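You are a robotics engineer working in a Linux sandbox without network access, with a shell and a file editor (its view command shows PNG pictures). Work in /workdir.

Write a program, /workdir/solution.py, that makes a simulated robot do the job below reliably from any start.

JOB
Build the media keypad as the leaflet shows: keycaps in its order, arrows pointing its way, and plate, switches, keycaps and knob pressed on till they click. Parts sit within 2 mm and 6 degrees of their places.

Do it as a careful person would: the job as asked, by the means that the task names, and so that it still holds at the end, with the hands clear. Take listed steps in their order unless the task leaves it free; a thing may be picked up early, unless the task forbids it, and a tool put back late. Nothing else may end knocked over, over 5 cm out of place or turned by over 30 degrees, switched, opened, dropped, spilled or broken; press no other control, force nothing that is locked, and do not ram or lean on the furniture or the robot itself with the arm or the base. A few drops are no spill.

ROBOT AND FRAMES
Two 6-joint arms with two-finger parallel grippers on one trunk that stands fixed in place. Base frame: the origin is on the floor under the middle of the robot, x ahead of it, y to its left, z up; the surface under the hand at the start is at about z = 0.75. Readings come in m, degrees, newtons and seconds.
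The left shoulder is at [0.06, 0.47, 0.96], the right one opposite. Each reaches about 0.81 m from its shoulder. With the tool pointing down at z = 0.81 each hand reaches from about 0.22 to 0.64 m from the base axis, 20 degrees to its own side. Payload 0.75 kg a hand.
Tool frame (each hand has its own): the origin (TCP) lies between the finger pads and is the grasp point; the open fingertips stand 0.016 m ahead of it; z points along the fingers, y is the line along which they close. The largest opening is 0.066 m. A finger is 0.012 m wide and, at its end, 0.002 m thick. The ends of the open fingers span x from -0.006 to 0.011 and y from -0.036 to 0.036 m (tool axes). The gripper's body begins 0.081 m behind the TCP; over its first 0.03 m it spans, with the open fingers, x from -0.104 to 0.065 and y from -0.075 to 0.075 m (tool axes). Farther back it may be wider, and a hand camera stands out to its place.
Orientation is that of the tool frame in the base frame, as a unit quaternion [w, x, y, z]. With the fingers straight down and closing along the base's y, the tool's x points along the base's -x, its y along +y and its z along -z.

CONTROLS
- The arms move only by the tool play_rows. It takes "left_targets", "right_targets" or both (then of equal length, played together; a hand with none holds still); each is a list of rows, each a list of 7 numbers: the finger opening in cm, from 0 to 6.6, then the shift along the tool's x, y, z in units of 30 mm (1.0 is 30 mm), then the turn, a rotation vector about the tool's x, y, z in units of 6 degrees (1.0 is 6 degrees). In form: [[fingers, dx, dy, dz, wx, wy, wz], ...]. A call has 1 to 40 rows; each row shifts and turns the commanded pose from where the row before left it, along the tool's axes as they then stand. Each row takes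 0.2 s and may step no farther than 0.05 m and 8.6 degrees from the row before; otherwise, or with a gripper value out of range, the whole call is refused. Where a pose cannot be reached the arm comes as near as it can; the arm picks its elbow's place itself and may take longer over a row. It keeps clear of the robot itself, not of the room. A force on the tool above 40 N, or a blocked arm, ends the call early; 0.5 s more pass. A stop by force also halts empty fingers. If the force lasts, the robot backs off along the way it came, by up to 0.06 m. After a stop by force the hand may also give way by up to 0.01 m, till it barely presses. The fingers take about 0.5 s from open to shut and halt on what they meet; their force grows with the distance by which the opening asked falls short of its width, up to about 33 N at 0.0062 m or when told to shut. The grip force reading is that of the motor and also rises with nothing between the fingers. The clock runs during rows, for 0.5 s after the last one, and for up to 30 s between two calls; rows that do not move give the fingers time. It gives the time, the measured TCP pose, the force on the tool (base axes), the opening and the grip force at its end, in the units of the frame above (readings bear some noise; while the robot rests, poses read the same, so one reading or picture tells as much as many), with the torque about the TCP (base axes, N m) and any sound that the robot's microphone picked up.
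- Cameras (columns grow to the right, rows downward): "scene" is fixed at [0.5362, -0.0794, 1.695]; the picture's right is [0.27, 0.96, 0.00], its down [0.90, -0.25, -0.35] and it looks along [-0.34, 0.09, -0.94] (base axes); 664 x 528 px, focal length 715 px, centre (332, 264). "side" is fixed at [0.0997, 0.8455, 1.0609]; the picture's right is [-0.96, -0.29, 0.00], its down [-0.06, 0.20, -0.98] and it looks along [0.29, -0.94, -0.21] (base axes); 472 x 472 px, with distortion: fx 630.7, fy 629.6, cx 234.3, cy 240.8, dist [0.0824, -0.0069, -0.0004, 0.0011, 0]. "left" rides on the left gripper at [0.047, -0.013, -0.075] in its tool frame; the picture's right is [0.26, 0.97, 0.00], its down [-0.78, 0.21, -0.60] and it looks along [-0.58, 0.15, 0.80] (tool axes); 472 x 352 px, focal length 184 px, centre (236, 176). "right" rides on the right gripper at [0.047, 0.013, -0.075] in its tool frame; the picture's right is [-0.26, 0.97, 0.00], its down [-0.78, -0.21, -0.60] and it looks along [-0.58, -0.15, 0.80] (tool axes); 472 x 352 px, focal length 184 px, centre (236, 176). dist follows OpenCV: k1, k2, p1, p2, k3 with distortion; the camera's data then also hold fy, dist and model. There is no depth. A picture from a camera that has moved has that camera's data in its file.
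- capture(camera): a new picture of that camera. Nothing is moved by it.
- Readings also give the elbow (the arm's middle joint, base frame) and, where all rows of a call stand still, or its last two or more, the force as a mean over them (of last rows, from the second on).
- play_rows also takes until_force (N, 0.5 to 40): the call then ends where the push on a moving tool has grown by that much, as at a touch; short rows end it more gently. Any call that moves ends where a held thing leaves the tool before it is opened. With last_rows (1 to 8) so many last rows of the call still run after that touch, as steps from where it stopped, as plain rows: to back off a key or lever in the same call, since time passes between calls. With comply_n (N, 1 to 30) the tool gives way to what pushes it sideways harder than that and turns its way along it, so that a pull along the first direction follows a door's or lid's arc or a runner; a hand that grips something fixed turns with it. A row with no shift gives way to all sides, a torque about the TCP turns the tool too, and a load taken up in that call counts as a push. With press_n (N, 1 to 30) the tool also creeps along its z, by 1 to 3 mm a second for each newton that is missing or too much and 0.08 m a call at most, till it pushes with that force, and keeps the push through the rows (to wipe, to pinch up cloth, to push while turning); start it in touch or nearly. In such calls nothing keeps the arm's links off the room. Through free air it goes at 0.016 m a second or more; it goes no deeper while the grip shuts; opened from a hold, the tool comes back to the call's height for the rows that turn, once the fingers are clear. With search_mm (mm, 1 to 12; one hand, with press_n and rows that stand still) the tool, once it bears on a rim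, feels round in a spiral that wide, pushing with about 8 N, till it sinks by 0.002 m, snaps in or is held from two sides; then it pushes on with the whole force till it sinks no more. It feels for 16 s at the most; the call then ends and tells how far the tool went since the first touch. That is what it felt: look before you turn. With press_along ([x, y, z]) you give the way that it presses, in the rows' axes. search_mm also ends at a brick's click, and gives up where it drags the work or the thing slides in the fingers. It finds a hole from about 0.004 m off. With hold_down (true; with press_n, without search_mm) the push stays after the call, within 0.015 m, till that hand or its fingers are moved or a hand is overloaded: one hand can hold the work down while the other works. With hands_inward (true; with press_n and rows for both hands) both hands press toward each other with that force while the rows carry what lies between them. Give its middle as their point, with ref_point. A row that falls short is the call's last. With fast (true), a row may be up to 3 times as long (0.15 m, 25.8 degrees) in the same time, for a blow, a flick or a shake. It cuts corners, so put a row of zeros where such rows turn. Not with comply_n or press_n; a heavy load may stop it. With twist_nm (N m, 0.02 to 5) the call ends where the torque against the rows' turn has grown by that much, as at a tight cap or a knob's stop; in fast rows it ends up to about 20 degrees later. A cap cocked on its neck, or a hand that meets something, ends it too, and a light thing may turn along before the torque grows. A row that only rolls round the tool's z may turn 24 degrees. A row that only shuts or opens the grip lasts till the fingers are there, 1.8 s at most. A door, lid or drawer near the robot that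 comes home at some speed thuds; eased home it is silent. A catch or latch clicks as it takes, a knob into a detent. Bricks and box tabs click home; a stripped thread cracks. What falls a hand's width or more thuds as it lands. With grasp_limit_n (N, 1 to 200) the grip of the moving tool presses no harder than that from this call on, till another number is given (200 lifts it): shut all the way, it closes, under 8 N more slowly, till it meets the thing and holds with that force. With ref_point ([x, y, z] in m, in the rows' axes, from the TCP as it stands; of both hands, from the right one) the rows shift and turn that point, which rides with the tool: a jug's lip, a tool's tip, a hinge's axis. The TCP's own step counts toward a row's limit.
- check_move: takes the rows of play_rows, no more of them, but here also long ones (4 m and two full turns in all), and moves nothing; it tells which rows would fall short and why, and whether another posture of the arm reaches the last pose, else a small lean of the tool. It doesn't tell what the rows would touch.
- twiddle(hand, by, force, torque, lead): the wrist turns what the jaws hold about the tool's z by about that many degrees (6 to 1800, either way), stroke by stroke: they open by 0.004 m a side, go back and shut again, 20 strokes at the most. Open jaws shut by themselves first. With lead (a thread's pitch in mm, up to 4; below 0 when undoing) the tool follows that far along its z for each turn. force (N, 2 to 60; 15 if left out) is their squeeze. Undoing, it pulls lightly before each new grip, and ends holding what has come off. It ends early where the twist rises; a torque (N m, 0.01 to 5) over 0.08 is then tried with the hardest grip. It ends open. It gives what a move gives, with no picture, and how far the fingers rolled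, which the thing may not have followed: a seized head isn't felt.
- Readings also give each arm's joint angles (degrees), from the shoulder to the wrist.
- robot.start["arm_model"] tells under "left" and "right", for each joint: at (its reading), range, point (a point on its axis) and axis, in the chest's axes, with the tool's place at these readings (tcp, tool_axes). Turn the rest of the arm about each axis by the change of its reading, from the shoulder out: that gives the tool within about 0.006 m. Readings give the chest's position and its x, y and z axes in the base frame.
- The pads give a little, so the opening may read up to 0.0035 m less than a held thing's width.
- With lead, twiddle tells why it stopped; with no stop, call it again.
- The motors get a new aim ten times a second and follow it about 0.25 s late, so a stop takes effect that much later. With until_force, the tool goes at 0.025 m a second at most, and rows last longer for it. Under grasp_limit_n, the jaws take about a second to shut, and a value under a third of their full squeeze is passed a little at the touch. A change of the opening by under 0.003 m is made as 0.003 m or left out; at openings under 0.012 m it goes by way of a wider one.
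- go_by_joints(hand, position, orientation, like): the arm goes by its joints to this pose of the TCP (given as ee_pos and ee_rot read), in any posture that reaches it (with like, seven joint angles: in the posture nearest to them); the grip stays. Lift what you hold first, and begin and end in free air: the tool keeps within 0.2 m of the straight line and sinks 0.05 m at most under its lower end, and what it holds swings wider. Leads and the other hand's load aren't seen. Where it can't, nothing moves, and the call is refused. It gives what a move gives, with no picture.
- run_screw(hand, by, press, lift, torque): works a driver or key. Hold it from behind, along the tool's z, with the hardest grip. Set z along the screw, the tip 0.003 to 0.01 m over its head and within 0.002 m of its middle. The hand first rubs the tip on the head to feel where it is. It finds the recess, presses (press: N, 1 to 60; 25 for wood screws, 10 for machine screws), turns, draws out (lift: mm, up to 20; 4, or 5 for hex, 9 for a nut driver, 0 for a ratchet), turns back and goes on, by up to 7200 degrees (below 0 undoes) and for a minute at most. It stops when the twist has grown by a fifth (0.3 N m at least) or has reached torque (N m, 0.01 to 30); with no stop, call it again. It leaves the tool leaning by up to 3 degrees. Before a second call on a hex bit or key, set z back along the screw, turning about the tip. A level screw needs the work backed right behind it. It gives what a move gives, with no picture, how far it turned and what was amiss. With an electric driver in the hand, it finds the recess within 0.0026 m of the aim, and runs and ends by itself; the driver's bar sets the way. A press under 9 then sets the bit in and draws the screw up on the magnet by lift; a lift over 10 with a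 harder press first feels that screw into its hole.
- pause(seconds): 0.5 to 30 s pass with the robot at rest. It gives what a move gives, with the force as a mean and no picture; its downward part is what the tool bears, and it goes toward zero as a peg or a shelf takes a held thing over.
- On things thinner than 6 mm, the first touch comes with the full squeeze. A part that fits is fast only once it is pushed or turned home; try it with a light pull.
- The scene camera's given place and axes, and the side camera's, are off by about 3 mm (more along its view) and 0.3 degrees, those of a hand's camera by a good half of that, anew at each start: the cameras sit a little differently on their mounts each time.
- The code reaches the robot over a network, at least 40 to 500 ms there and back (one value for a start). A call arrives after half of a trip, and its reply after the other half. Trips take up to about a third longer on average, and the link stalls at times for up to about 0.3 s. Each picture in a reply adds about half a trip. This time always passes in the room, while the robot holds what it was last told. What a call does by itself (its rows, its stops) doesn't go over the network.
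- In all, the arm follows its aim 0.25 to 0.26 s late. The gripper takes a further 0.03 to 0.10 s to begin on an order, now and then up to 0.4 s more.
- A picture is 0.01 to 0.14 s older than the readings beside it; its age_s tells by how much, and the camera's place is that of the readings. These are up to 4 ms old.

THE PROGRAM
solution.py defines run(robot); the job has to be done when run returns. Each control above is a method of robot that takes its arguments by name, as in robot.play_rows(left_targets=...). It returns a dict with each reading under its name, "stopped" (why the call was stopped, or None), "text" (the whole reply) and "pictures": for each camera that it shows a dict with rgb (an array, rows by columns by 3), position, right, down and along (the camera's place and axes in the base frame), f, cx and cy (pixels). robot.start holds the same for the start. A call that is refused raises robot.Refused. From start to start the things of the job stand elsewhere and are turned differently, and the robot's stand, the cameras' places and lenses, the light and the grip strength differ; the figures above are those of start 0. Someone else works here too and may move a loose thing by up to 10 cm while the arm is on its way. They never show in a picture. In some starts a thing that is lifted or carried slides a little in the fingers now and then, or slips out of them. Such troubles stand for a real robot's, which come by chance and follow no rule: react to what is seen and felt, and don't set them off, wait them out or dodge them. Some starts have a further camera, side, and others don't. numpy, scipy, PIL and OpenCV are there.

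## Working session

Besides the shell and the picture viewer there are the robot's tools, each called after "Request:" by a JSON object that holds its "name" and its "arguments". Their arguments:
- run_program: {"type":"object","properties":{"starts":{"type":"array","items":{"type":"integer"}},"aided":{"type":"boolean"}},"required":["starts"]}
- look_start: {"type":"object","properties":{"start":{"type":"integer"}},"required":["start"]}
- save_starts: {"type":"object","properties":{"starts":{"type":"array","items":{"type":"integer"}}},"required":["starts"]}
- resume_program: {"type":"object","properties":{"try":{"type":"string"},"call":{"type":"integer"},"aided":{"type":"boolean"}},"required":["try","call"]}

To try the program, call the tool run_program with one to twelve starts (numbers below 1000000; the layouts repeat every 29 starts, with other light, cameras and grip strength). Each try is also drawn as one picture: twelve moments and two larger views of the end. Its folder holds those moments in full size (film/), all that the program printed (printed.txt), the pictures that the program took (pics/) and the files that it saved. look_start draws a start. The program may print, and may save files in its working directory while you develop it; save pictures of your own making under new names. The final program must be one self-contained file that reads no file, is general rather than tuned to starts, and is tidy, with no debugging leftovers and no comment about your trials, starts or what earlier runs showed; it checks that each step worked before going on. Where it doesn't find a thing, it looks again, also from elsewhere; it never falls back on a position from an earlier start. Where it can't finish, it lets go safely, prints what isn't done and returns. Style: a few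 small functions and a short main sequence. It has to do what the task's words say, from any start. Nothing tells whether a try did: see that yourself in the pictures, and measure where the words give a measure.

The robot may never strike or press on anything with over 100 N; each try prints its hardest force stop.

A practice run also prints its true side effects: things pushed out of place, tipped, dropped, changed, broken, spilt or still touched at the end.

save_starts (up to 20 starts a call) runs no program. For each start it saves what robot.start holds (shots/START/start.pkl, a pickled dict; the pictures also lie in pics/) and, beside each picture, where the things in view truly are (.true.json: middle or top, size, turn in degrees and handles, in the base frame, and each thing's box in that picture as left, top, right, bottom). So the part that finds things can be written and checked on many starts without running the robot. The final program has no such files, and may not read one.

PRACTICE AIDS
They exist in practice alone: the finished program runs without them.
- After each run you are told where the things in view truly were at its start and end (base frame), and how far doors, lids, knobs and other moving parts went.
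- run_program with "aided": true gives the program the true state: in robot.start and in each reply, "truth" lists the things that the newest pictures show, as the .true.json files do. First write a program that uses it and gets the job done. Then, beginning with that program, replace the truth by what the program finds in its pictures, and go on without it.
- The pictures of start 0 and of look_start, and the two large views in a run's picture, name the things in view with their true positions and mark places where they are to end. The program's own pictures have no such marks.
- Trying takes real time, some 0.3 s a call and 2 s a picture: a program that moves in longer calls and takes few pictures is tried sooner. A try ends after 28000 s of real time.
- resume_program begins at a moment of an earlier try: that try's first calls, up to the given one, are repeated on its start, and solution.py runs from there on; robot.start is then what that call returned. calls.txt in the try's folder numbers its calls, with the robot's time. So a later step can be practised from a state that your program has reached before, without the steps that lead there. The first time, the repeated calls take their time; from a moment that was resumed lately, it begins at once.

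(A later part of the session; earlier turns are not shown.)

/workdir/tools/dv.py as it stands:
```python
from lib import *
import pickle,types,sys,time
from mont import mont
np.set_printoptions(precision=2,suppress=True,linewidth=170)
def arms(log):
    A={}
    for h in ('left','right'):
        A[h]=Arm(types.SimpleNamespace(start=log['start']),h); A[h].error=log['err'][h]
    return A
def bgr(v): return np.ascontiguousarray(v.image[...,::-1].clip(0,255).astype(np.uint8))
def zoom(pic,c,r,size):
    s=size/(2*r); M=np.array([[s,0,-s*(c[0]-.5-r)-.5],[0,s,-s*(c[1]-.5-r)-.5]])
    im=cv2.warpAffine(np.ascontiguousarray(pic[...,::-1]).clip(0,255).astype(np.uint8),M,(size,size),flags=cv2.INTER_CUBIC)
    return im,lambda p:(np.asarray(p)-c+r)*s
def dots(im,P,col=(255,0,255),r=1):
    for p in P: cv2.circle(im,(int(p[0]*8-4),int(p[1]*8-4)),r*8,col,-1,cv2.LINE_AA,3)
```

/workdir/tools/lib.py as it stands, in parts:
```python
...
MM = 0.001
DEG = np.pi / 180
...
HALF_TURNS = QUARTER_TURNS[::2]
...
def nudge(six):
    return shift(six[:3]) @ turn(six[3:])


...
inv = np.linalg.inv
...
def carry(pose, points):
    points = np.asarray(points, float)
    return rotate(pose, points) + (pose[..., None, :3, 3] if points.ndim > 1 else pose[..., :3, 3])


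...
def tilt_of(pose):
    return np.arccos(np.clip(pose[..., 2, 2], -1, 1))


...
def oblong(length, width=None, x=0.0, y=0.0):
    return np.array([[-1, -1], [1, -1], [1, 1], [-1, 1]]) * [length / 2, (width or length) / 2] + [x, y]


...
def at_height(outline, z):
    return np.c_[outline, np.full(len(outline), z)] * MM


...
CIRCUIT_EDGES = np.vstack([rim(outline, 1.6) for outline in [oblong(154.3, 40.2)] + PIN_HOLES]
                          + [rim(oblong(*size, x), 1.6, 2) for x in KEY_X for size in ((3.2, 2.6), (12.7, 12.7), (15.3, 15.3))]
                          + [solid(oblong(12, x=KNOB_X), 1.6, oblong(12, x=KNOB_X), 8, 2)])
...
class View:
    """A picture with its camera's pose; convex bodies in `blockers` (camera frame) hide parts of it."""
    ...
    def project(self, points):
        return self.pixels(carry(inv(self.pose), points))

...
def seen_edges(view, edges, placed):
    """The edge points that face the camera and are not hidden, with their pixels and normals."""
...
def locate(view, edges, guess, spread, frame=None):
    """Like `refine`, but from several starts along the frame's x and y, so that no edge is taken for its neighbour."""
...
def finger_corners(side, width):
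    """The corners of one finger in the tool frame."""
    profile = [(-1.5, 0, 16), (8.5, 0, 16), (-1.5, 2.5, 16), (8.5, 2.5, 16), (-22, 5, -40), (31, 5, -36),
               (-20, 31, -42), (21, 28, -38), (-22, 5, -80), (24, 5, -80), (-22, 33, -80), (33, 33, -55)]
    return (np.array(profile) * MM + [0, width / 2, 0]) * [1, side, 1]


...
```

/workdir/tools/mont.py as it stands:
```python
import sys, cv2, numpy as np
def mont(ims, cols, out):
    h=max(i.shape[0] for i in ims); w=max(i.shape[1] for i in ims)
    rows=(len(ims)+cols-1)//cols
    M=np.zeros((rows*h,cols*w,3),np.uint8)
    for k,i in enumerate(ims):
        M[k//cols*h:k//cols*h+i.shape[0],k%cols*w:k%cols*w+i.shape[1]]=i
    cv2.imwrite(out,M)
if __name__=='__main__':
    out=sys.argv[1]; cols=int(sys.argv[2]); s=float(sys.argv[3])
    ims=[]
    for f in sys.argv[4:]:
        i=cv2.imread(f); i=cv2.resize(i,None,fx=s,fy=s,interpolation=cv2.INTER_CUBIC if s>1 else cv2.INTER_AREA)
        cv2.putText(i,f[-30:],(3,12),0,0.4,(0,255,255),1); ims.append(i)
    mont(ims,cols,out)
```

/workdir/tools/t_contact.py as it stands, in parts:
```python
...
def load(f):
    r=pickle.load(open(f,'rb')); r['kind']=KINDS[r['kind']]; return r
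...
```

View /workdir/tmp/a.png

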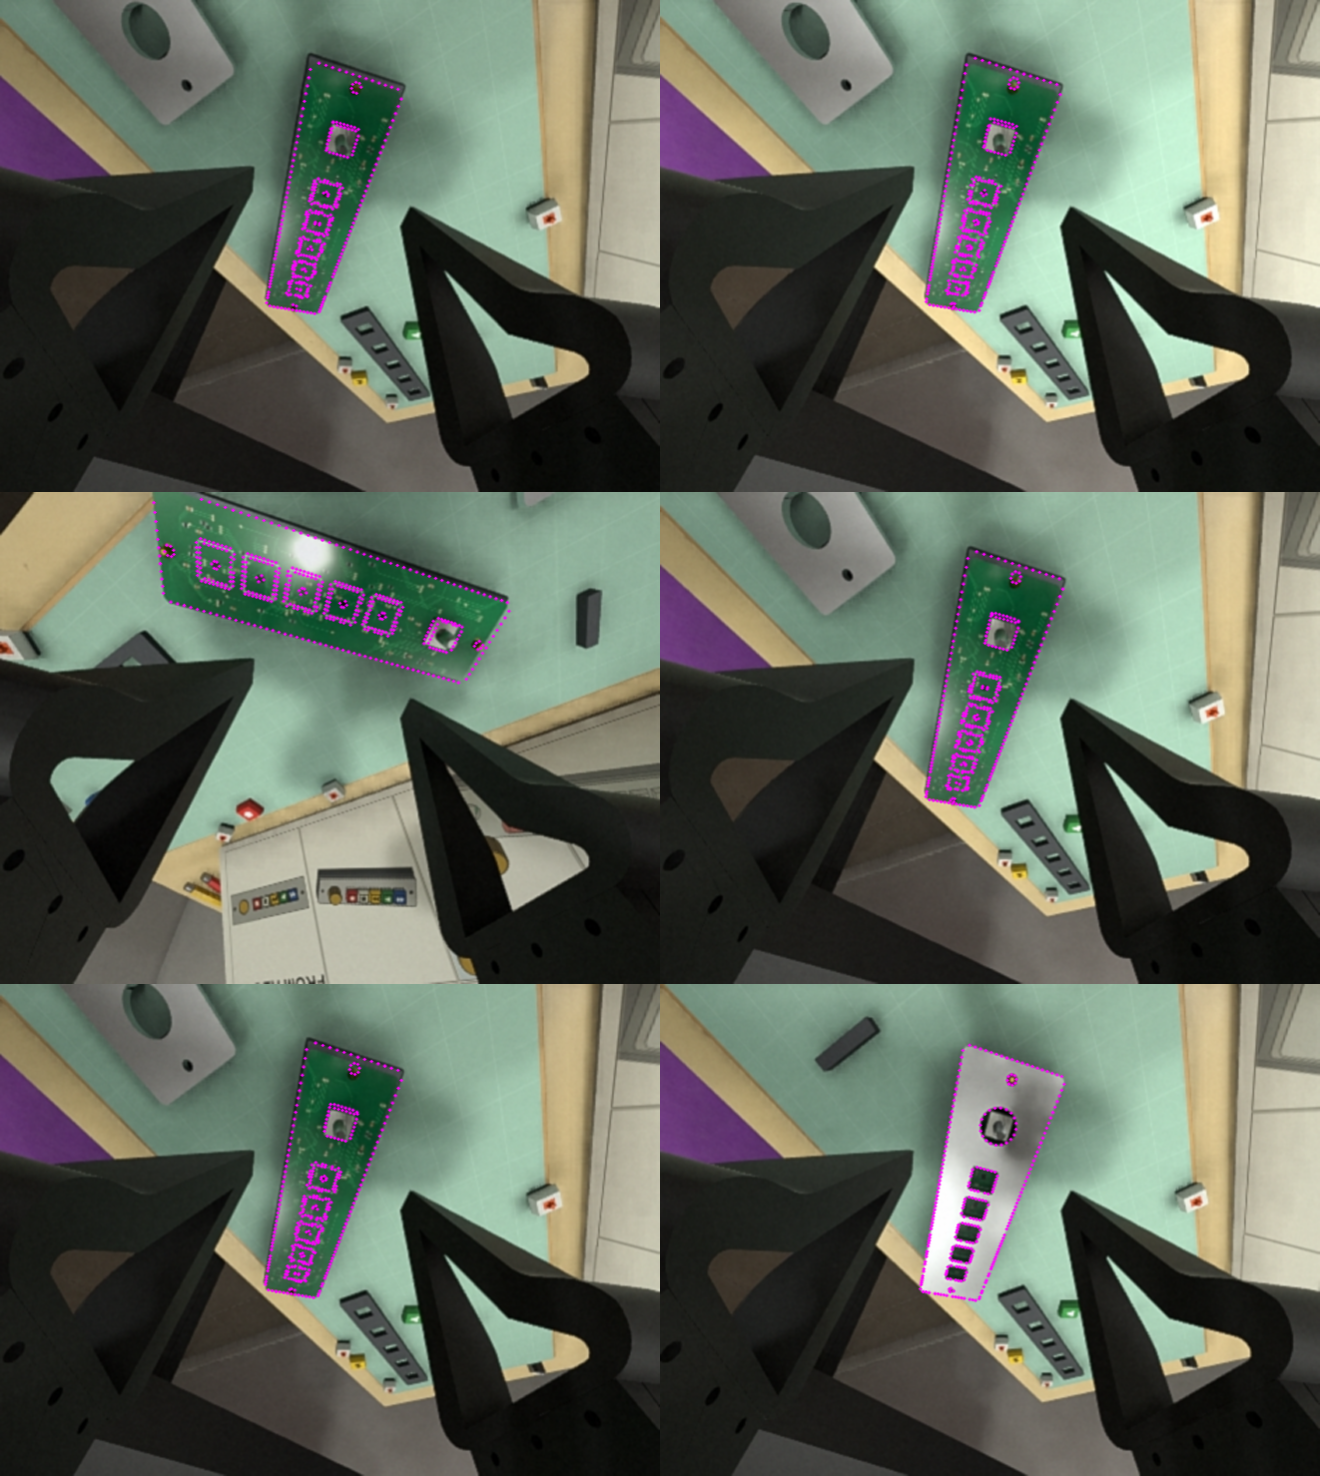

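```bash
cd /workdir; grep -n "CASE_EDGES\|CIRCUIT_EDGES\|PLATE_EDGES" -A4 src/b_shapes.py | head -60; sed -n 1,62p src/b_shapes.py; cat > tools/t_zoom.py <<'E'
from dv import *
d='/workdir/runs/'+sys.argv[1]
P=pickle.load(open(d+'/pics.pkl','rb')); ims=[]
for i in map(int,sys.argv[2:]):
    tag,pic,C,T,w,truth,fits,side=P[i]; v=View(pic,C)
    e,g,p=fits[0]; c=v.project(p[:3,3]); 
    c=v.project(carry(p,[0.02,0,0]))
    im,f=zoom(255*(pic['rgb']/255.)**.7,c,110,660); ims.append(im.copy())
    dots(im,f(seen_edges(v,e,inv(C)@p)[1])); ims.append(im)
mont(ims,2,'/workdir/tmp/a.png')
E
cd tools; python3 t_zoom.py 068_start353 10 11
```

```text
62:CASE_EDGES = np.vstack([CASE_RIM] + [rim(disc(5.3, x, y, 10), 19.2) for x in (-30, 30) for y in (-14, 14)])
63:CIRCUIT_EDGES = np.vstack([rim(outline, 1.6) for outline in [oblong(154.3, 40.2)] + PIN_HOLES]
64-                          + [rim(oblong(*size, x), 1.6, 2) for x in KEY_X for size in ((3.2, 2.6), (12.7, 12.7), (15.3, 15.3))]
65-                          + [solid(oblong(12, x=KNOB_X), 1.6, oblong(12, x=KNOB_X), 8, 2)])
66:PLATE_EDGES = np.vstack([rim(outline, 5, 2.5) for outline in [oblong(160.3, 46.3), disc(17.8, KNOB_X)] + PIN_HOLES
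67-                         + [oblong(14.05, x=x) for x in KEY_X]])
68-
69-# Colours as (log red/green, log blue/green), measured from neutral grey.
70-MINT, WOOD, PLYWOOD = np.array([[-0.2, -0.06], [0.09, -0.24], [0.26, -0.42]])
# ---------------------------------------------------------------- shapes (sizes in mm)

def oblong(length, width=None, x=0.0, y=0.0):
    return np.array([[-1, -1], [1, -1], [1, 1], [-1, 1]]) * [length / 2, (width or length) / 2] + [x, y]


def disc(diameter, x=0.0, y=0.0, corners=20):
    angles = np.arange(corners) * 2 * np.pi / corners
    return diameter / 2 * np.c_[np.cos(angles), np.sin(angles)] + [x, y]


def at_height(outline, z):
    return np.c_[outline, np.full(len(outline), z)] * MM


def edge(a, b, spacing, normal=Z, other=None, smooth=False):
    """Rows of point, direction, the normals of both faces, and whether it shows only as a contour."""
    count = max(1, round(np.linalg.norm(b - a) / (spacing * MM)))
    points = a + np.outer((np.arange(count) + 1) / (count + 1), b - a)
    rest = np.r_[unit(b - a), normal, normal if other is None else other, smooth]
    return np.c_[points, np.tile(rest, (count, 1))]


def rim(outline, z, spacing=3, normal=Z):
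    corners = at_height(outline, z)
    return np.vstack([edge(a, b, spacing, normal) for a, b in zip(corners, np.roll(corners, -1, 0))])


def solid(lower, z0, upper, z1, spacing=3, smooth=False):
    """The edges of a convex body between two outlines."""
    low, high = at_height(lower, z0), at_height(upper, z1)
    faces = unit(np.cross(np.roll(low, -1, 0) - low, high - low))
    return np.vstack([rows for i in range(len(low)) for rows in (
        edge(low[i - 1], low[i], spacing, faces[i - 1], -Z), edge(high[i - 1], high[i], spacing, faces[i - 1], Z),
        edge(low[i], high[i], spacing, faces[i - 1], faces[i], smooth))])


def finger_edges(side):
    """The outline of one open fingertip, as the hand camera sees it."""
    ends = np.array([(15.5, 50.4, -20), (8.3, 34.8, 15.7), (8.3, 33, 15.7), (-1.5, 33, 15.7), (-14.1, 36.4, -20)])
    ends = ends * [1, side, 1] * MM
    return np.vstack([edge(ends[i], ends[i + 1], spacing, -Z) for i, spacing in ((0, 3), (2, 1.5), (3, 3))])


def spots_along(outline):
    """Places for a keycap that stands on its side against this outline, with x toward it."""
    for a, b in zip(outline, np.roll(outline, -1, 0)):
        count, inward = int(np.linalg.norm(b - a) / 26), np.arctan2(*(b - a)[::-1]) + np.pi / 2
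        for i in range(count):
            yield flat(*(a + (b - a) * (i + 0.5) / count) * MM, 8.5 * MM, inward) @ shift(-4.5 * MM * X)


FINGER_EDGES = np.vstack([finger_edges(-1), finger_edges(1)])
MAT_EDGES = rim(oblong(582, 202), 0, 6)
RACK = oblong(190, 28, 165, -55)
STANDS = [oblong(5.4, 34, x, y) for x, y in ((-257, -45), (-133, -45), (-245, 45), (-145, 45))]
WALL_SPOTS = np.array([spot for outline in [RACK] + STANDS for spot in spots_along(outline)])
RACK_EDGES = np.vstack([rim(RACK, 6.2, 5)] + [rim(oblong(14.6, x=165 + 36 * i, y=-55), 6.2, 4) for i in range(-2, 3)])
KEY_X, KNOB_X = -16 + 19.05 * np.arange(-2, 3), 52
PIN_HOLES = [disc(4.3, x, corners=8) for x in (-73, 73)]
CASE_RIM = rim(oblong(159.5, 45.5), 13.4)
CASE_EDGES = np.vstack([CASE_RIM] + [rim(disc(5.3, x, y, 10), 19.2) for x in (-30, 30) for y in (-14, 14)])
```

View /workdir/tmp/a.png

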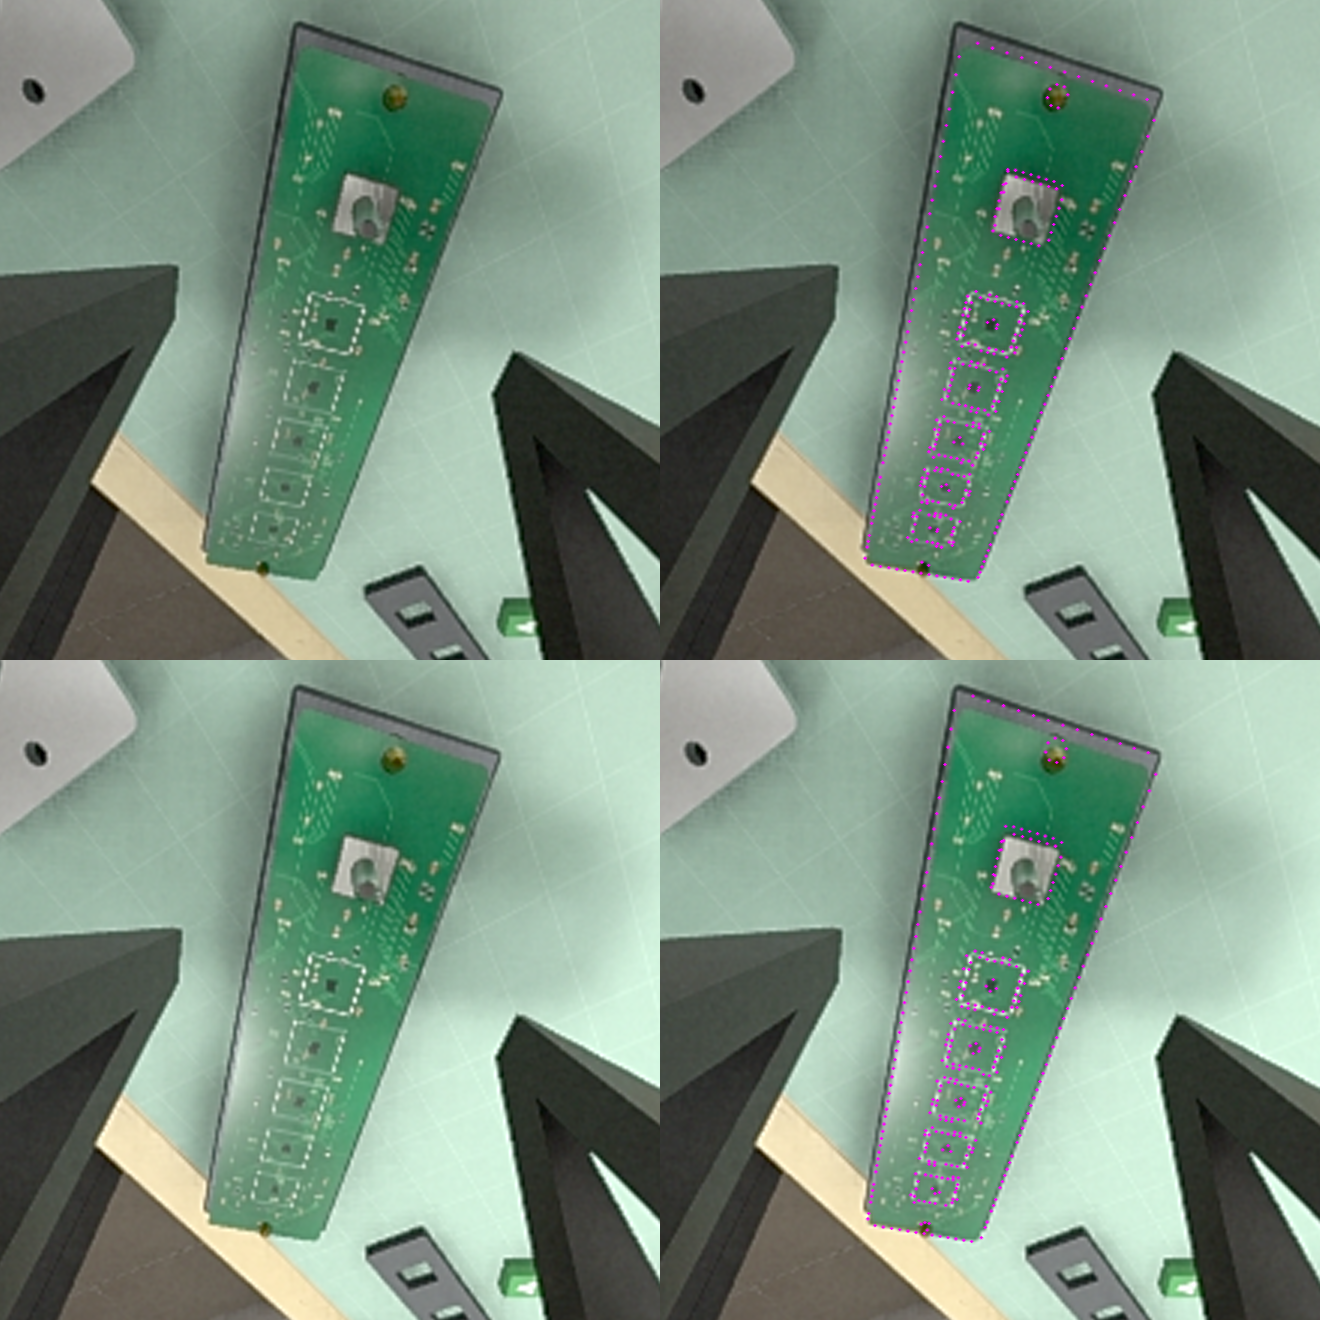

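```bash
cd /workdir; cat tools/dv.py | head -40; cat exp/trace.py | head -80; ls runs | awk -F_ '{print $1}' | sort | uniq -c | tail -22 | tr '\n' ' '; df -h /workdir | tail -1
```

```text
from lib import *
import pickle,types,sys,time
from mont import mont
np.set_printoptions(precision=2,suppress=True,linewidth=170)
def arms(log):
    A={}
    for h in ('left','right'):
        A[h]=Arm(types.SimpleNamespace(start=log['start']),h); A[h].error=log['err'][h]
    return A
def bgr(v): return np.ascontiguousarray(v.image[...,::-1].clip(0,255).astype(np.uint8))
def zoom(pic,c,r,size):
    s=size/(2*r); M=np.array([[s,0,-s*(c[0]-.5-r)-.5],[0,s,-s*(c[1]-.5-r)-.5]])
    im=cv2.warpAffine(np.ascontiguousarray(pic[...,::-1]).clip(0,255).astype(np.uint8),M,(size,size),flags=cv2.INTER_CUBIC)
    return im,lambda p:(np.asarray(p)-c+r)*s
def dots(im,P,col=(255,0,255),r=1):
    for p in P: cv2.circle(im,(int(p[0]*8-4),int(p[1]*8-4)),r*8,col,-1,cv2.LINE_AA,3)
import pickle, sys, time, traceback, functools
np.set_printoptions(precision=2, suppress=True, linewidth=200)
OUT = open('out.txt', 'w', buffering=1); DEPTH = [0]; PICS = []; MOVES = []; STATE = dict(troubles=0, cap=2600, most=9, tag='')
class Enough(Exception): pass
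def say(*a): print(' ' * DEPTH[0], *a, file=OUT)
def fmt(T): return '[%s]' % ' '.join('%.1f' % v for v in np.r_[T[:3, 3] / MM, rotation_vector(T) / DEG])
def brief(v):
    if isinstance(v, (Kind, Big)): return v.name
    if isinstance(v, Arm): return v.side
    if isinstance(v, Thing): return 'Thing(%s %s%s)' % (v.kind and v.kind.name, (v.point / MM).round(), '' if v.pose is None else ' T%d' % (tilt_of(v.pose) / DEG))
    if isinstance(v, np.ndarray): return fmt(v) if v.shape == (4, 4) else str(v.round(1)) if v.shape == (3,) else str(v.shape)
    if isinstance(v, float): return '%.3f' % v
    if isinstance(v, tuple): return ' '.join(map(brief, v))
    return '' if isinstance(v, (Bench, View, Relief, list)) else str(v)
class Spy:
    def __init__(s, robot): s.r = robot; s.n = 0; s.t = 0; s.truth = None; s.start = robot.start; s.Refused = robot.Refused
    def __getattr__(s, name):
        def call(**k):
            if s.n > STATE['cap'] or STATE['troubles'] > STATE['most']: raise Enough('enough')
            try: r = getattr(s.r, name)(**k)
            except s.Refused as e: s.n += 1; say('!! refused', name, str(e)[:150]); raise
            s.n += 1; s.t = r.get('time', s.t)
            if name == 'capture':
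                s.truth = r.get('truth'); s.pic = r['pictures'][k['camera']]
                if k['camera'] == 'scene': PICS.append(('scene', s.pic, camera_pose(s.pic), None, None, s.truth, [], 'scene'))
            odd = [l for l in r['text'].split('\n') if 'heard' in l or 'short' in l]
            if odd or r.get('stopped'): say('!!', s.n, odd, r.get('stopped'), r.get('left_wrist_force'))
            return r
        return call
def traced(name, owner=None):
    f = getattr(owner, name) if owner else globals()[name]
    @functools.wraps(f)
    def g(*a, **k):
        say('>', name, '#%d t%.0f' % (SPY.n, SPY.t), brief(tuple(x for x in a if not isinstance(x, np.ndarray)))); DEPTH[0] += 1; STATE['tag'] = name
        if name in CHECKPOINTS: checkpoint(a[0])
        try: r = f(*a, **k)
        except Trouble as e:
            if not hasattr(e, 'said'): say('TROUBLE', e); print('#%d' % SPY.n, e); e.said = 1; STATE['troubles'] += 1
            raise
        finally: DEPTH[0] -= 1
        if r is not None: say('<', name, brief(r))
        elif name == 'inspect': say('<', brief(a[1]), a[1] in a[0].loose)
        elif name == 'survey': say('<', ' '.join(str((t.point[:2] / MM).round()) + PAINTS[np.argmax(t.paints[:-1])][:3] for t in a[0].loose))
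        return r
    setattr(owner, name, g) if owner else globals().__setitem__(name, g)
CHECKPOINTS = ('fit_small', 'fit_plate', 'fit_circuit_board')
def checkpoint(b):
    idx = lambda k: KINDS.index(k) if k else None
    pickle.dump(dict(arms=[{k: v for k, v in vars(a).items() if k not in ('robot', 'part')} for a in b.arms], board=b.board, leaflet=b.leaflet,
        parts=[vars(p) for p in (b.circuit, b.plate, b.keypad)], big=[p.name for p in b.big], loose=[(t.point, t.paints, idx(t.kind), t.pose) for t in b.loose]), open('ck%d.pkl' % SPY.n, 'wb'))
def restore(robot, name):
    S = pickle.load(open('/workdir/runs/' + name, 'rb')); b = Bench.__new__(Bench); b.robot = robot
    b.arms = b.left, b.right = Arm.__new__(Arm), Arm.__new__(Arm)
    for a, d in zip(b.arms, S['arms']): a.shunned = []; vars(a).update(d); a.robot = robot; a.part = None; a.read(robot.start)
    b.board, b.leaflet = S['board'], S['leaflet']; parts = b.circuit, b.plate, b.keypad = [Big(**{k: v for k, v in d.items() if k != "littered"}) for d in S["parts"]]; b.big = [p for p in parts if p.name in S['big']]
    b.wary, b.tips = False, 0; b.loose = [Thing(p, q, None if k is None else KINDS[k], T) for p, q, k, T in S['loose']]
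    return b
for n in '''inspect look_over_table pick_up set_down choose_grasp choose_any_grasp move_into_the_open make_room measure_big find_big lay_down move_big put_on_pins
 back_on_stands press_on has_entered lower fit_circuit_board fit_plate insert fit_small calibrate recover free_hands put_right tip_off take_big choose_big_grasp'''.split():
    if n in globals(): traced(n)
traced('survey', Bench); traced('get_ready', Bench)
locate_ = locate
def locate(view, edges, guess, spread, frame=None):
    pose, q = locate_(view, edges, guess, spread, frame); who = sys._getframe(1).f_code.co_name
    say(who, 'pic%d q%.2f' % (len(PICS) - 1, q), fmt(inv(guess) @ pose)); PICS[-1][6].append((edges, guess, pose))
    return pose, q
readings_ = readings
def readings(views, *a):
    r = readings_(views, *a); s = sorted(r, key=lambda x: -x[0]); say('pic%d' % (len(PICS) - 1), ' | '.join('%s %.2f T%d' % (k.name[:6], s, tilt_of(p) / DEG) for s, k, p in s[:5]))
    if r: PICS[-1][6].append((s[0][1].edges, s[0][2], s[0][2]))
    return r
look_ = Arm.look
def look(a):
    v = look_(a); PICS.append((STATE.get('tag'), SPY.pic, v.pose, a.pose, a.width, SPY.truth, [], a.side)); return v
Arm.look = look
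slide_ = Arm.slide
def slide(a, goal, step=15 * MM):
    slide_(a, goal, step)
    if step < 4 * MM: say('slide', fmt(inv(goal) @ a.pose), 'F', a.force)
Arm.slide = slide
      1 043      12 044      10 045      10 050      12 051       1 052       1 053       1 054       1 055       1 056       1 057      10 058       1 059      12 060       1 061       6 062      12 063       1 064       1 065      12 066      12 067      12 068 /dev/vda        252G   18G   64G  22% /
```

```bash
cd /workdir/tools; cat > t_pcb.py <<'E'
from dv import *
import lib,glob
rng=np.random.default_rng(0)
S=[]
for d in sorted(sum([glob.glob(f'/workdir/runs/{r}_*') for r in ('060','063','066','067','068')],[])):
    try: P=pickle.load(open(d+'/pics.pkl','rb'))
    except Exception as e: continue
    for i,(tag,pic,C,T,w,truth,fits,side) in enumerate(P):
        if fits and len(fits[0][0])==len(CIRCUIT_EDGES) and truth:
            t=[t for t in truth if 'circ' in t['name'] or t['name'].endswith('board') and 'proj' not in t['name']]
            if t: S.append((d[-12:],i,tag,pic,C,T,w,t[0],fits[0][1],fits[0][2]))
pickle.dump(S,open('/workdir/tmp/pcb.pkl','wb')); print(len(S)); 
from collections import Counter; print(Counter((s[2],round(s[7]['centre'][2],2)) for s in S)); print(S[0][7])
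E
python3 t_pcb.py; grep -n "def \|^[A-Z_]* =" lib.py | head -20
```

```text
412
Counter({('measure_big', 0.79): 242, ('measure_big', 0.78): 75, ('lay_down', 0.8): 64, ('lay_down', 0.79): 12, ('lower', 0.79): 11, ('lower', 0.8): 4, ('lay_down', 0.81): 3, ('lower', 0.81): 1})
{'name': 'keypad circuit board', 'centre': [0.385, 0.305, 0.779], 'size': [0.154, 0.04, 0.02], 'yaw': -90.0, 'tilt': 0, 'foot_top_z': [0.769, 0.789]}
19:MM = 0.001
20:DEG = np.pi / 180
22:MAT_Z = 0.761
23:TABLE_Z = 0.750
44:def unit(v):
48:def turn(vector):
56:def shift(vector):
63:def about(axis, angle):
67:QUARTER_TURNS = about(Z, np.arange(4) * np.pi / 2)
68:HALF_TURNS = QUARTER_TURNS[::2]
71:def flat(x, y, z, yaw):
75:def nudge(six):
79:def moved_to(pose, point):
85:def raised(pose, height):
89:def backed(pose, distance):
96:def rotate(pose, vectors):
100:def carry(pose, points):
105:def rotation_vector(pose):
109:def yaw_of(pose):
113:def tilt_of(pose):
```

```bash
cd /workdir/tools; cat > t_pcb2.py <<'E'
from dv import *
import lib
S=pickle.load(open('/workdir/tmp/pcb.pkl','rb')); old=lib.any_contrast
modes={'old':old,'g1.25':lambda c:1.7*abs(c@[-1.25,1,0]),'g1.25x3':lambda c:3*abs(c@[-1.25,1,0]),'g1.1':lambda c:3*abs(c@[-1.1,1,0]),
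 'mix':lambda c:np.hypot(2.5*(c@[-1.25,1,0]),0.2*old(c))}
for name in sys.argv[1].split(','):
    lib.any_contrast=modes[name]; R=[]; rng=np.random.default_rng(0)
    for run,i,tag,pic,C,T,w,t,g,p in S:
        v=View(pic,C,[carry(inv(C)@T,finger_corners(s,w)) for s in (-1,1)])
        held=tag!='measure_big'
        spread=(2.5,1,1.5,1,2,1) if held else (3,3,1,.3,.6,1)
        out=[]
        for k in range(2):
            g2=g@nudge(rng.normal(size=6)*np.array([1.5*MM,1*MM,.7*MM,0,.3*DEG,.5*DEG]))
            out.append(locate(v,CIRCUIT_EDGES,g2,spread))
        qr=locate(v,CIRCUIT_EDGES,g@HALF_TURNS[1],spread)[1]
        (a,q),(b,_)=out; ends=at_height(oblong(146,24),0)
        R.append((held,t['foot_top_z'][0]>.775,q,qr,np.linalg.norm(carry(a,ends)-carry(b,ends),axis=1).max()/MM,(a[2,3]-t['foot_top_z'][0])/MM,tilt_of(a)/DEG-t['tilt'],t['tilt']))
    R=np.array(R,float); pickle.dump(R,open(f'/workdir/tmp/pcb_{name}.pkl','wb'))
    for lab,m in (('stands',(R[:,0]==0)&(R[:,1]==0)),('on case',(R[:,0]==0)&(R[:,1]==1)),('held',R[:,0]==1)):
        m=m&(R[:,7]<2); r=R[m]; pc=lambda x,p:np.percentile(x,p).round(2)
        print(name,lab,len(r),'q',pc(r[:,2],[0,5,50]),'q-qr',pc(r[:,2]-r[:,3],[0,5,50]),'repeat',pc(r[:,4],[50,95,100]),'dz',pc(r[:,5],[0,5,50,95,100]),'tilt',pc(r[:,6],[50,95,100]),flush=True)
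E
(python3 t_pcb2.py old,g1.25x3 > ../tmp/o1.txt &  python3 t_pcb2.py g1.25,mix > ../tmp/o2.txt; wait); cat ../tmp/o1.txt ../tmp/o2.txt
```

```text
old stands 72 q [0.44 0.61 0.71] q-qr [0.1  0.17 0.21] repeat [0.06 0.21 0.35] dz [-1.43 -0.78 -0.19  0.32  0.82] tilt [0.1  0.33 0.67]
old on case 229 q [0.27 0.36 0.55] q-qr [0.01 0.07 0.16] repeat [0.16 2.05 7.  ] dz [-0.68 -0.47  0.2   2.79  6.39] tilt [0.27 1.34 4.77]
old held 73 q [0.45 0.48 0.55] q-qr [0.02 0.05 0.12] repeat [0.06 1.72 4.43] dz [-0.95 -0.37  0.67  2.07  3.13] tilt [0.24 0.89 1.35]
g1.25x3 stands 72 q [0.42 0.54 0.65] q-qr [0.03 0.09 0.15] repeat [0.08 0.26 0.47] dz [-2.13 -1.2  -0.48  0.04  0.63] tilt [0.17 0.47 0.75]
g1.25x3 on case 229 q [0.16 0.34 0.5 ] q-qr [-0.04  0.06  0.13] repeat [0.14 1.04 5.23] dz [-1.46 -0.81 -0.15  0.69  4.94] tilt [0.3  0.77 4.54]
g1.25x3 held 73 q [0.41 0.45 0.54] q-qr [0.03 0.05 0.12] repeat [0.07 1.55 2.97] dz [-0.85 -0.48  0.52  1.59  2.74] tilt [0.22 0.96 1.22]
g1.25 stands 72 q [0.3  0.41 0.51] q-qr [0.03 0.08 0.13] repeat [0.09 0.34 0.46] dz [-2.02 -1.22 -0.54  0.    0.58] tilt [0.19 0.5  0.77]
g1.25 on case 229 q [0.17 0.24 0.38] q-qr [0.01 0.04 0.1 ] repeat [0.16 1.39 3.28] dz [-1.51 -0.88 -0.2   0.88  5.93] tilt [0.3  0.87 4.55]
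g1.25 held 73 q [0.3  0.32 0.41] q-qr [0.01 0.03 0.1 ] repeat [0.07 0.88 3.62] dz [-0.86 -0.47  0.5   1.76  2.55] tilt [0.25 0.91 1.  ]
mix stands 72 q [0.4  0.52 0.63] q-qr [0.04 0.09 0.16] repeat [0.07 0.25 0.4 ] dz [-2.09 -1.18 -0.48  0.05  0.63] tilt [0.17 0.48 0.77]
mix on case 229 q [0.22 0.31 0.48] q-qr [0.03 0.06 0.12] repeat [0.14 1.07 3.06] dz [-1.37 -0.77 -0.13  0.8   6.27] tilt [0.31 0.77 4.55]
mix held 73 q [0.39 0.42 0.52] q-qr [0.02 0.04 0.12] repeat [0.06 0.65 3.28] dz [-0.87 -0.44  0.55  1.59  2.86] tilt [0.21 1.   1.21]
```

```bash
cd /workdir/tools; cat > t_pcb3.py <<'E'
from dv import *
S=pickle.load(open('/workdir/tmp/pcb.pkl','rb')); names=sys.argv[1].split(',')
R=[pickle.load(open(f'/workdir/tmp/pcb_{n}.pkl','rb')) for n in names]
for k,s in enumerate(S):
    if R[0][k,7]<2 and R[0][k,0]==0 and any(r[k,2]<.33 or abs(r[k,5])>2 or r[k,4]>2 for r in R):
        print(k,s[0],s[1],s[7]['foot_top_z'][0],' | '.join('q%.2f r%.2f rep%.1f dz%.1f t%.1f'%tuple(r[k,2:7]) for r in R))
E
python3 t_pcb3.py old,g1.25x3,mix
```

```text
142 /063_start59 12 0.78 q0.62 r0.41 rep4.5 dz3.5 t1.4 | q0.58 r0.44 rep0.3 dz0.8 t0.5 | q0.55 r0.42 rep0.3 dz1.0 t0.5
161 066_start401 13 0.78 q0.46 r0.36 rep0.9 dz2.7 t0.7 | q0.40 r0.34 rep0.6 dz0.7 t0.4 | q0.38 r0.31 rep0.7 dz0.8 t0.5
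162 066_start401 14 0.78 q0.46 r0.36 rep0.1 dz2.8 t0.7 | q0.42 r0.34 rep1.3 dz0.6 t0.4 | q0.40 r0.32 rep1.3 dz0.7 t0.5
169 066_start402 12 0.78 q0.54 r0.38 rep0.1 dz0.8 t0.6 | q0.46 r0.33 rep3.2 dz-0.0 t0.4 | q0.43 r0.30 rep3.1 dz0.1 t0.4
172 066_start402 21 0.78 q0.30 r0.24 rep3.6 dz0.7 t0.2 | q0.30 r0.25 rep0.4 dz0.1 t0.3 | q0.28 r0.23 rep1.1 dz-0.3 t0.6
173 066_start403 2 0.769 q0.61 r0.42 rep0.2 dz-1.4 t0.1 | q0.52 r0.40 rep0.1 dz-2.1 t0.4 | q0.50 r0.37 rep0.1 dz-2.1 t0.5
175 066_start403 4 0.78 q0.38 r0.28 rep0.5 dz2.2 t0.8 | q0.33 r0.26 rep0.5 dz-0.4 t0.3 | q0.30 r0.24 rep0.5 dz-0.4 t0.3
176 066_start403 5 0.78 q0.36 r0.27 rep1.9 dz2.3 t0.9 | q0.31 r0.25 rep0.2 dz-0.4 t0.3 | q0.29 r0.23 rep0.1 dz-0.4 t0.3
177 066_start403 6 0.78 q0.35 r0.27 rep3.5 dz0.2 t0.1 | q0.32 r0.25 rep0.1 dz-0.3 t0.2 | q0.30 r0.23 rep0.1 dz-0.3 t0.2
178 066_start403 13 0.78 q0.37 r0.28 rep5.1 dz2.8 t1.1 | q0.30 r0.25 rep0.5 dz-0.1 t0.2 | q0.29 r0.23 rep0.7 dz0.1 t0.2
179 066_start403 14 0.78 q0.35 r0.27 rep0.6 dz-0.2 t0.2 | q0.32 r0.26 rep0.2 dz-0.6 t0.3 | q0.29 r0.24 rep0.1 dz-0.6 t0.4
192 066_start405 11 0.78 q0.50 r0.39 rep1.1 dz0.4 t0.3 | q0.49 r0.43 rep2.6 dz0.2 t0.1 | q0.48 r0.41 rep0.7 dz0.2 t0.2
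290 067_start345 4 0.78 q0.36 r0.27 rep0.1 dz0.2 t0.1 | q0.31 r0.25 rep0.1 dz-0.1 t0.3 | q0.29 r0.23 rep0.1 dz-0.1 t0.3
291 067_start345 5 0.78 q0.36 r0.27 rep0.8 dz0.3 t0.1 | q0.31 r0.25 rep0.3 dz-0.0 t0.3 | q0.29 r0.23 rep0.3 dz-0.1 t0.3
292 067_start345 6 0.78 q0.36 r0.25 rep0.7 dz0.2 t0.2 | q0.31 r0.25 rep0.2 dz-0.4 t0.3 | q0.29 r0.23 rep0.1 dz-0.4 t0.4
306 067_start348 5 0.78 q0.31 r0.26 rep0.4 dz-0.4 t0.2 | q0.35 r0.30 rep0.1 dz-0.2 t0.6 | q0.33 r0.28 rep0.1 dz-0.2 t0.5
307 067_start348 6 0.78 q0.32 r0.27 rep0.4 dz-0.4 t0.2 | q0.33 r0.28 rep0.2 dz-0.2 t0.4 | q0.31 r0.26 rep0.4 dz-0.2 t0.4
308 067_start348 7 0.78 q0.32 r0.26 rep0.2 dz-0.5 t0.3 | q0.34 r0.28 rep0.1 dz-0.2 t0.6 | q0.31 r0.27 rep0.3 dz-0.2 t0.5
331 068_start353 10 0.78 q0.55 r0.44 rep1.3 dz4.3 t1.0 | q0.48 r0.37 rep0.4 dz-0.4 t0.4 | q0.45 r0.35 rep0.4 dz-0.4 t0.5
332 068_start353 11 0.78 q0.51 r0.43 rep3.9 dz1.8 t0.5 | q0.49 r0.37 rep0.4 dz-0.4 t0.6 | q0.46 r0.35 rep0.4 dz-0.4 t0.6
333 068_start353 12 0.78 q0.57 r0.42 rep3.4 dz2.2 t1.3 | q0.59 r0.44 rep4.7 dz0.8 t0.2 | q0.56 r0.42 rep2.2 dz0.8 t0.2
334 068_start353 16 0.78 q0.50 r0.44 rep2.9 dz3.8 t2.0 | q0.49 r0.45 rep2.2 dz3.1 t2.5 | q0.49 r0.43 rep1.8 dz2.5 t1.8
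340 068_start353 24 0.78 q0.53 r0.45 rep3.2 dz3.2 t0.7 | q0.60 r0.50 rep1.7 dz1.1 t0.7 | q0.59 r0.48 rep1.7 dz1.1 t0.7
345 068_start353 30 0.78 q0.54 r0.41 rep1.2 dz4.2 t0.9 | q0.48 r0.37 rep0.1 dz-0.6 t0.6 | q0.44 r0.34 rep0.1 dz-0.6 t0.6
346 068_start353 32 0.78 q0.57 r0.45 rep1.2 dz2.6 t0.7 | q0.60 r0.48 rep1.8 dz1.3 t0.8 | q0.59 r0.46 rep1.7 dz1.3 t0.8
347 068_start353 33 0.78 q0.59 r0.42 rep0.1 dz4.0 t1.4 | q0.45 r0.33 rep0.7 dz0.2 t0.1 | q0.42 r0.31 rep1.0 dz0.3 t0.1
348 068_start353 40 0.78 q0.42 r0.35 rep0.1 dz4.6 t1.5 | q0.38 r0.32 rep0.5 dz0.6 t0.2 | q0.37 r0.30 rep0.1 dz0.6 t0.2
349 068_start353 41 0.78 q0.28 r0.27 rep2.1 dz5.9 t1.9 | q0.16 r0.20 rep3.8 dz4.9 t1.5 | q0.22 r0.16 rep1.0 dz6.3 t0.8
350 068_start353 48 0.78 q0.43 r0.36 rep0.1 dz6.4 t4.7 | q0.40 r0.35 rep4.0 dz3.3 t4.2 | q0.37 r0.34 rep3.0 dz4.2 t4.5
351 068_start353 49 0.78 q0.27 r0.24 rep1.4 dz5.1 t4.8 | q0.24 r0.22 rep5.2 dz3.7 t4.4 | q0.24 r0.21 rep2.2 dz3.1 t4.3
352 068_start353 56 0.78 q0.42 r0.35 rep0.3 dz2.3 t4.7 | q0.44 r0.35 rep0.0 dz0.9 t4.5 | q0.43 r0.36 rep0.0 dz1.0 t4.5
353 068_start353 57 0.78 q0.33 r0.27 rep5.1 dz0.9 t4.6 | q0.36 r0.30 rep2.2 dz0.9 t4.4 | q0.34 r0.28 rep2.2 dz1.0 t4.5
354 068_start353 64 0.78 q0.67 r0.47 rep4.7 dz0.5 t4.5 | q0.65 r0.49 rep1.6 dz0.1 t4.5 | q0.63 r0.49 rep1.5 dz0.0 t4.4
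355 068_start353 65 0.78 q0.54 r0.41 rep7.0 dz-0.3 t4.2 | q0.53 r0.37 rep0.5 dz-0.7 t4.1 | q0.50 r0.35 rep0.5 dz-0.8 t4.2
359 068_start353 70 0.78 q0.57 r0.38 rep0.0 dz3.4 t1.2 | q0.48 r0.38 rep0.1 dz0.1 t0.3 | q0.45 r0.35 rep0.1 dz0.1 t0.3
```

```bash
cd /workdir/tools; sed -i "s/^ 'mix'/ 'g4':lambda c:4*abs(c@[-1.25,1,0]),'g5':lambda c:5*abs(c@[-1.2,1,0]),'gb':lambda c:4*abs(c@[-1,1,-.25]),'gc':lambda c:4*abs(c@[-1,1,0]),\n 'mix'/" t_pcb2.py; (python3 t_pcb2.py g4,g5 > ../tmp/o1.txt &  python3 t_pcb2.py gb,gc > ../tmp/o2.txt; wait); cat ../tmp/o1.txt ../tmp/o2.txt; cat > t_pcb4.py <<'E'
from dv import *
S=pickle.load(open('/workdir/tmp/pcb.pkl','rb')); ims=[]
for k in map(int,sys.argv[1:]):
    run,i,tag,pic,C,T,w,t,g,p=S[k]; v=View(pic,C); c=v.project(carry(p,[0,0,0]))
    ims.append(zoom(255*(pic['rgb']/255.)**.8,c,130,440)[0]); ims.append(zoom(np.repeat(128+2*(v.image@[-1.25,1,0])[...,None],3,2),c,130,440)[0])
mont(ims,4,'/workdir/tmp/a.png')
E
python3 t_pcb4.py 172 177 290 306 349 334
```

```text
g4 stands 72 q [0.45 0.58 0.69] q-qr [0.03 0.09 0.16] repeat [0.08 0.36 0.77] dz [-2.13 -1.19 -0.49  0.04  0.62] tilt [0.16 0.43 0.75]
g4 on case 229 q [0.18 0.37 0.55] q-qr [-0.02  0.06  0.13] repeat [0.13 1.12 7.11] dz [-1.32 -0.76 -0.12  0.71  5.31] tilt [0.3  0.8  4.55]
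g4 held 73 q [0.46 0.5  0.58] q-qr [0.03 0.04 0.13] repeat [0.08 1.28 3.09] dz [-0.83 -0.44  0.52  1.58  2.79] tilt [0.23 0.98 1.31]
g5 stands 72 q [0.46 0.58 0.69] q-qr [0.03 0.08 0.15] repeat [0.07 0.25 0.34] dz [-2.19 -1.23 -0.5  -0.02  0.6 ] tilt [0.16 0.46 0.76]
g5 on case 229 q [0.19 0.4  0.56] q-qr [-0.02  0.06  0.13] repeat [0.12 0.88 6.84] dz [-1.28 -0.73 -0.13  0.58  5.27] tilt [0.29 0.8  4.59]
g5 held 73 q [0.48 0.51 0.6 ] q-qr [0.03 0.04 0.13] repeat [0.09 1.08 2.94] dz [-0.77 -0.42  0.49  1.46  2.8 ] tilt [0.21 1.13 1.31]
gb stands 72 q [0.46 0.57 0.68] q-qr [0.04 0.09 0.16] repeat [0.08 0.26 0.78] dz [-2.08 -1.14 -0.45  0.05  0.64] tilt [0.17 0.44 0.73]
gb on case 229 q [0.18 0.37 0.54] q-qr [-0.02  0.06  0.13] repeat [0.13 1.44 7.19] dz [-1.46 -0.78 -0.11  0.84  5.33] tilt [0.3  0.85 4.6 ]
gb held 73 q [0.45 0.49 0.57] q-qr [0.03 0.05 0.13] repeat [0.09 1.87 2.89] dz [-0.82 -0.42  0.54  1.61  2.95] tilt [0.24 0.96 1.3 ]
gc stands 72 q [0.34 0.44 0.52] q-qr [-0.01  0.05  0.09] repeat [0.12 0.42 2.47] dz [-2.7  -1.7  -0.88 -0.16  0.42] tilt [0.18 0.45 1.01]
gc on case 229 q [0.13 0.3  0.44] q-qr [-0.06  0.05  0.08] repeat [0.16 0.9  6.88] dz [-1.55 -1.21 -0.59  0.1   4.59] tilt [0.33 0.95 4.99]
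gc held 73 q [0.32 0.36 0.45] q-qr [-0.    0.03  0.12] repeat [0.06 1.02 5.  ] dz [-1.07 -0.81  0.23  1.66  2.74] tilt [0.33 1.14 1.48]
```

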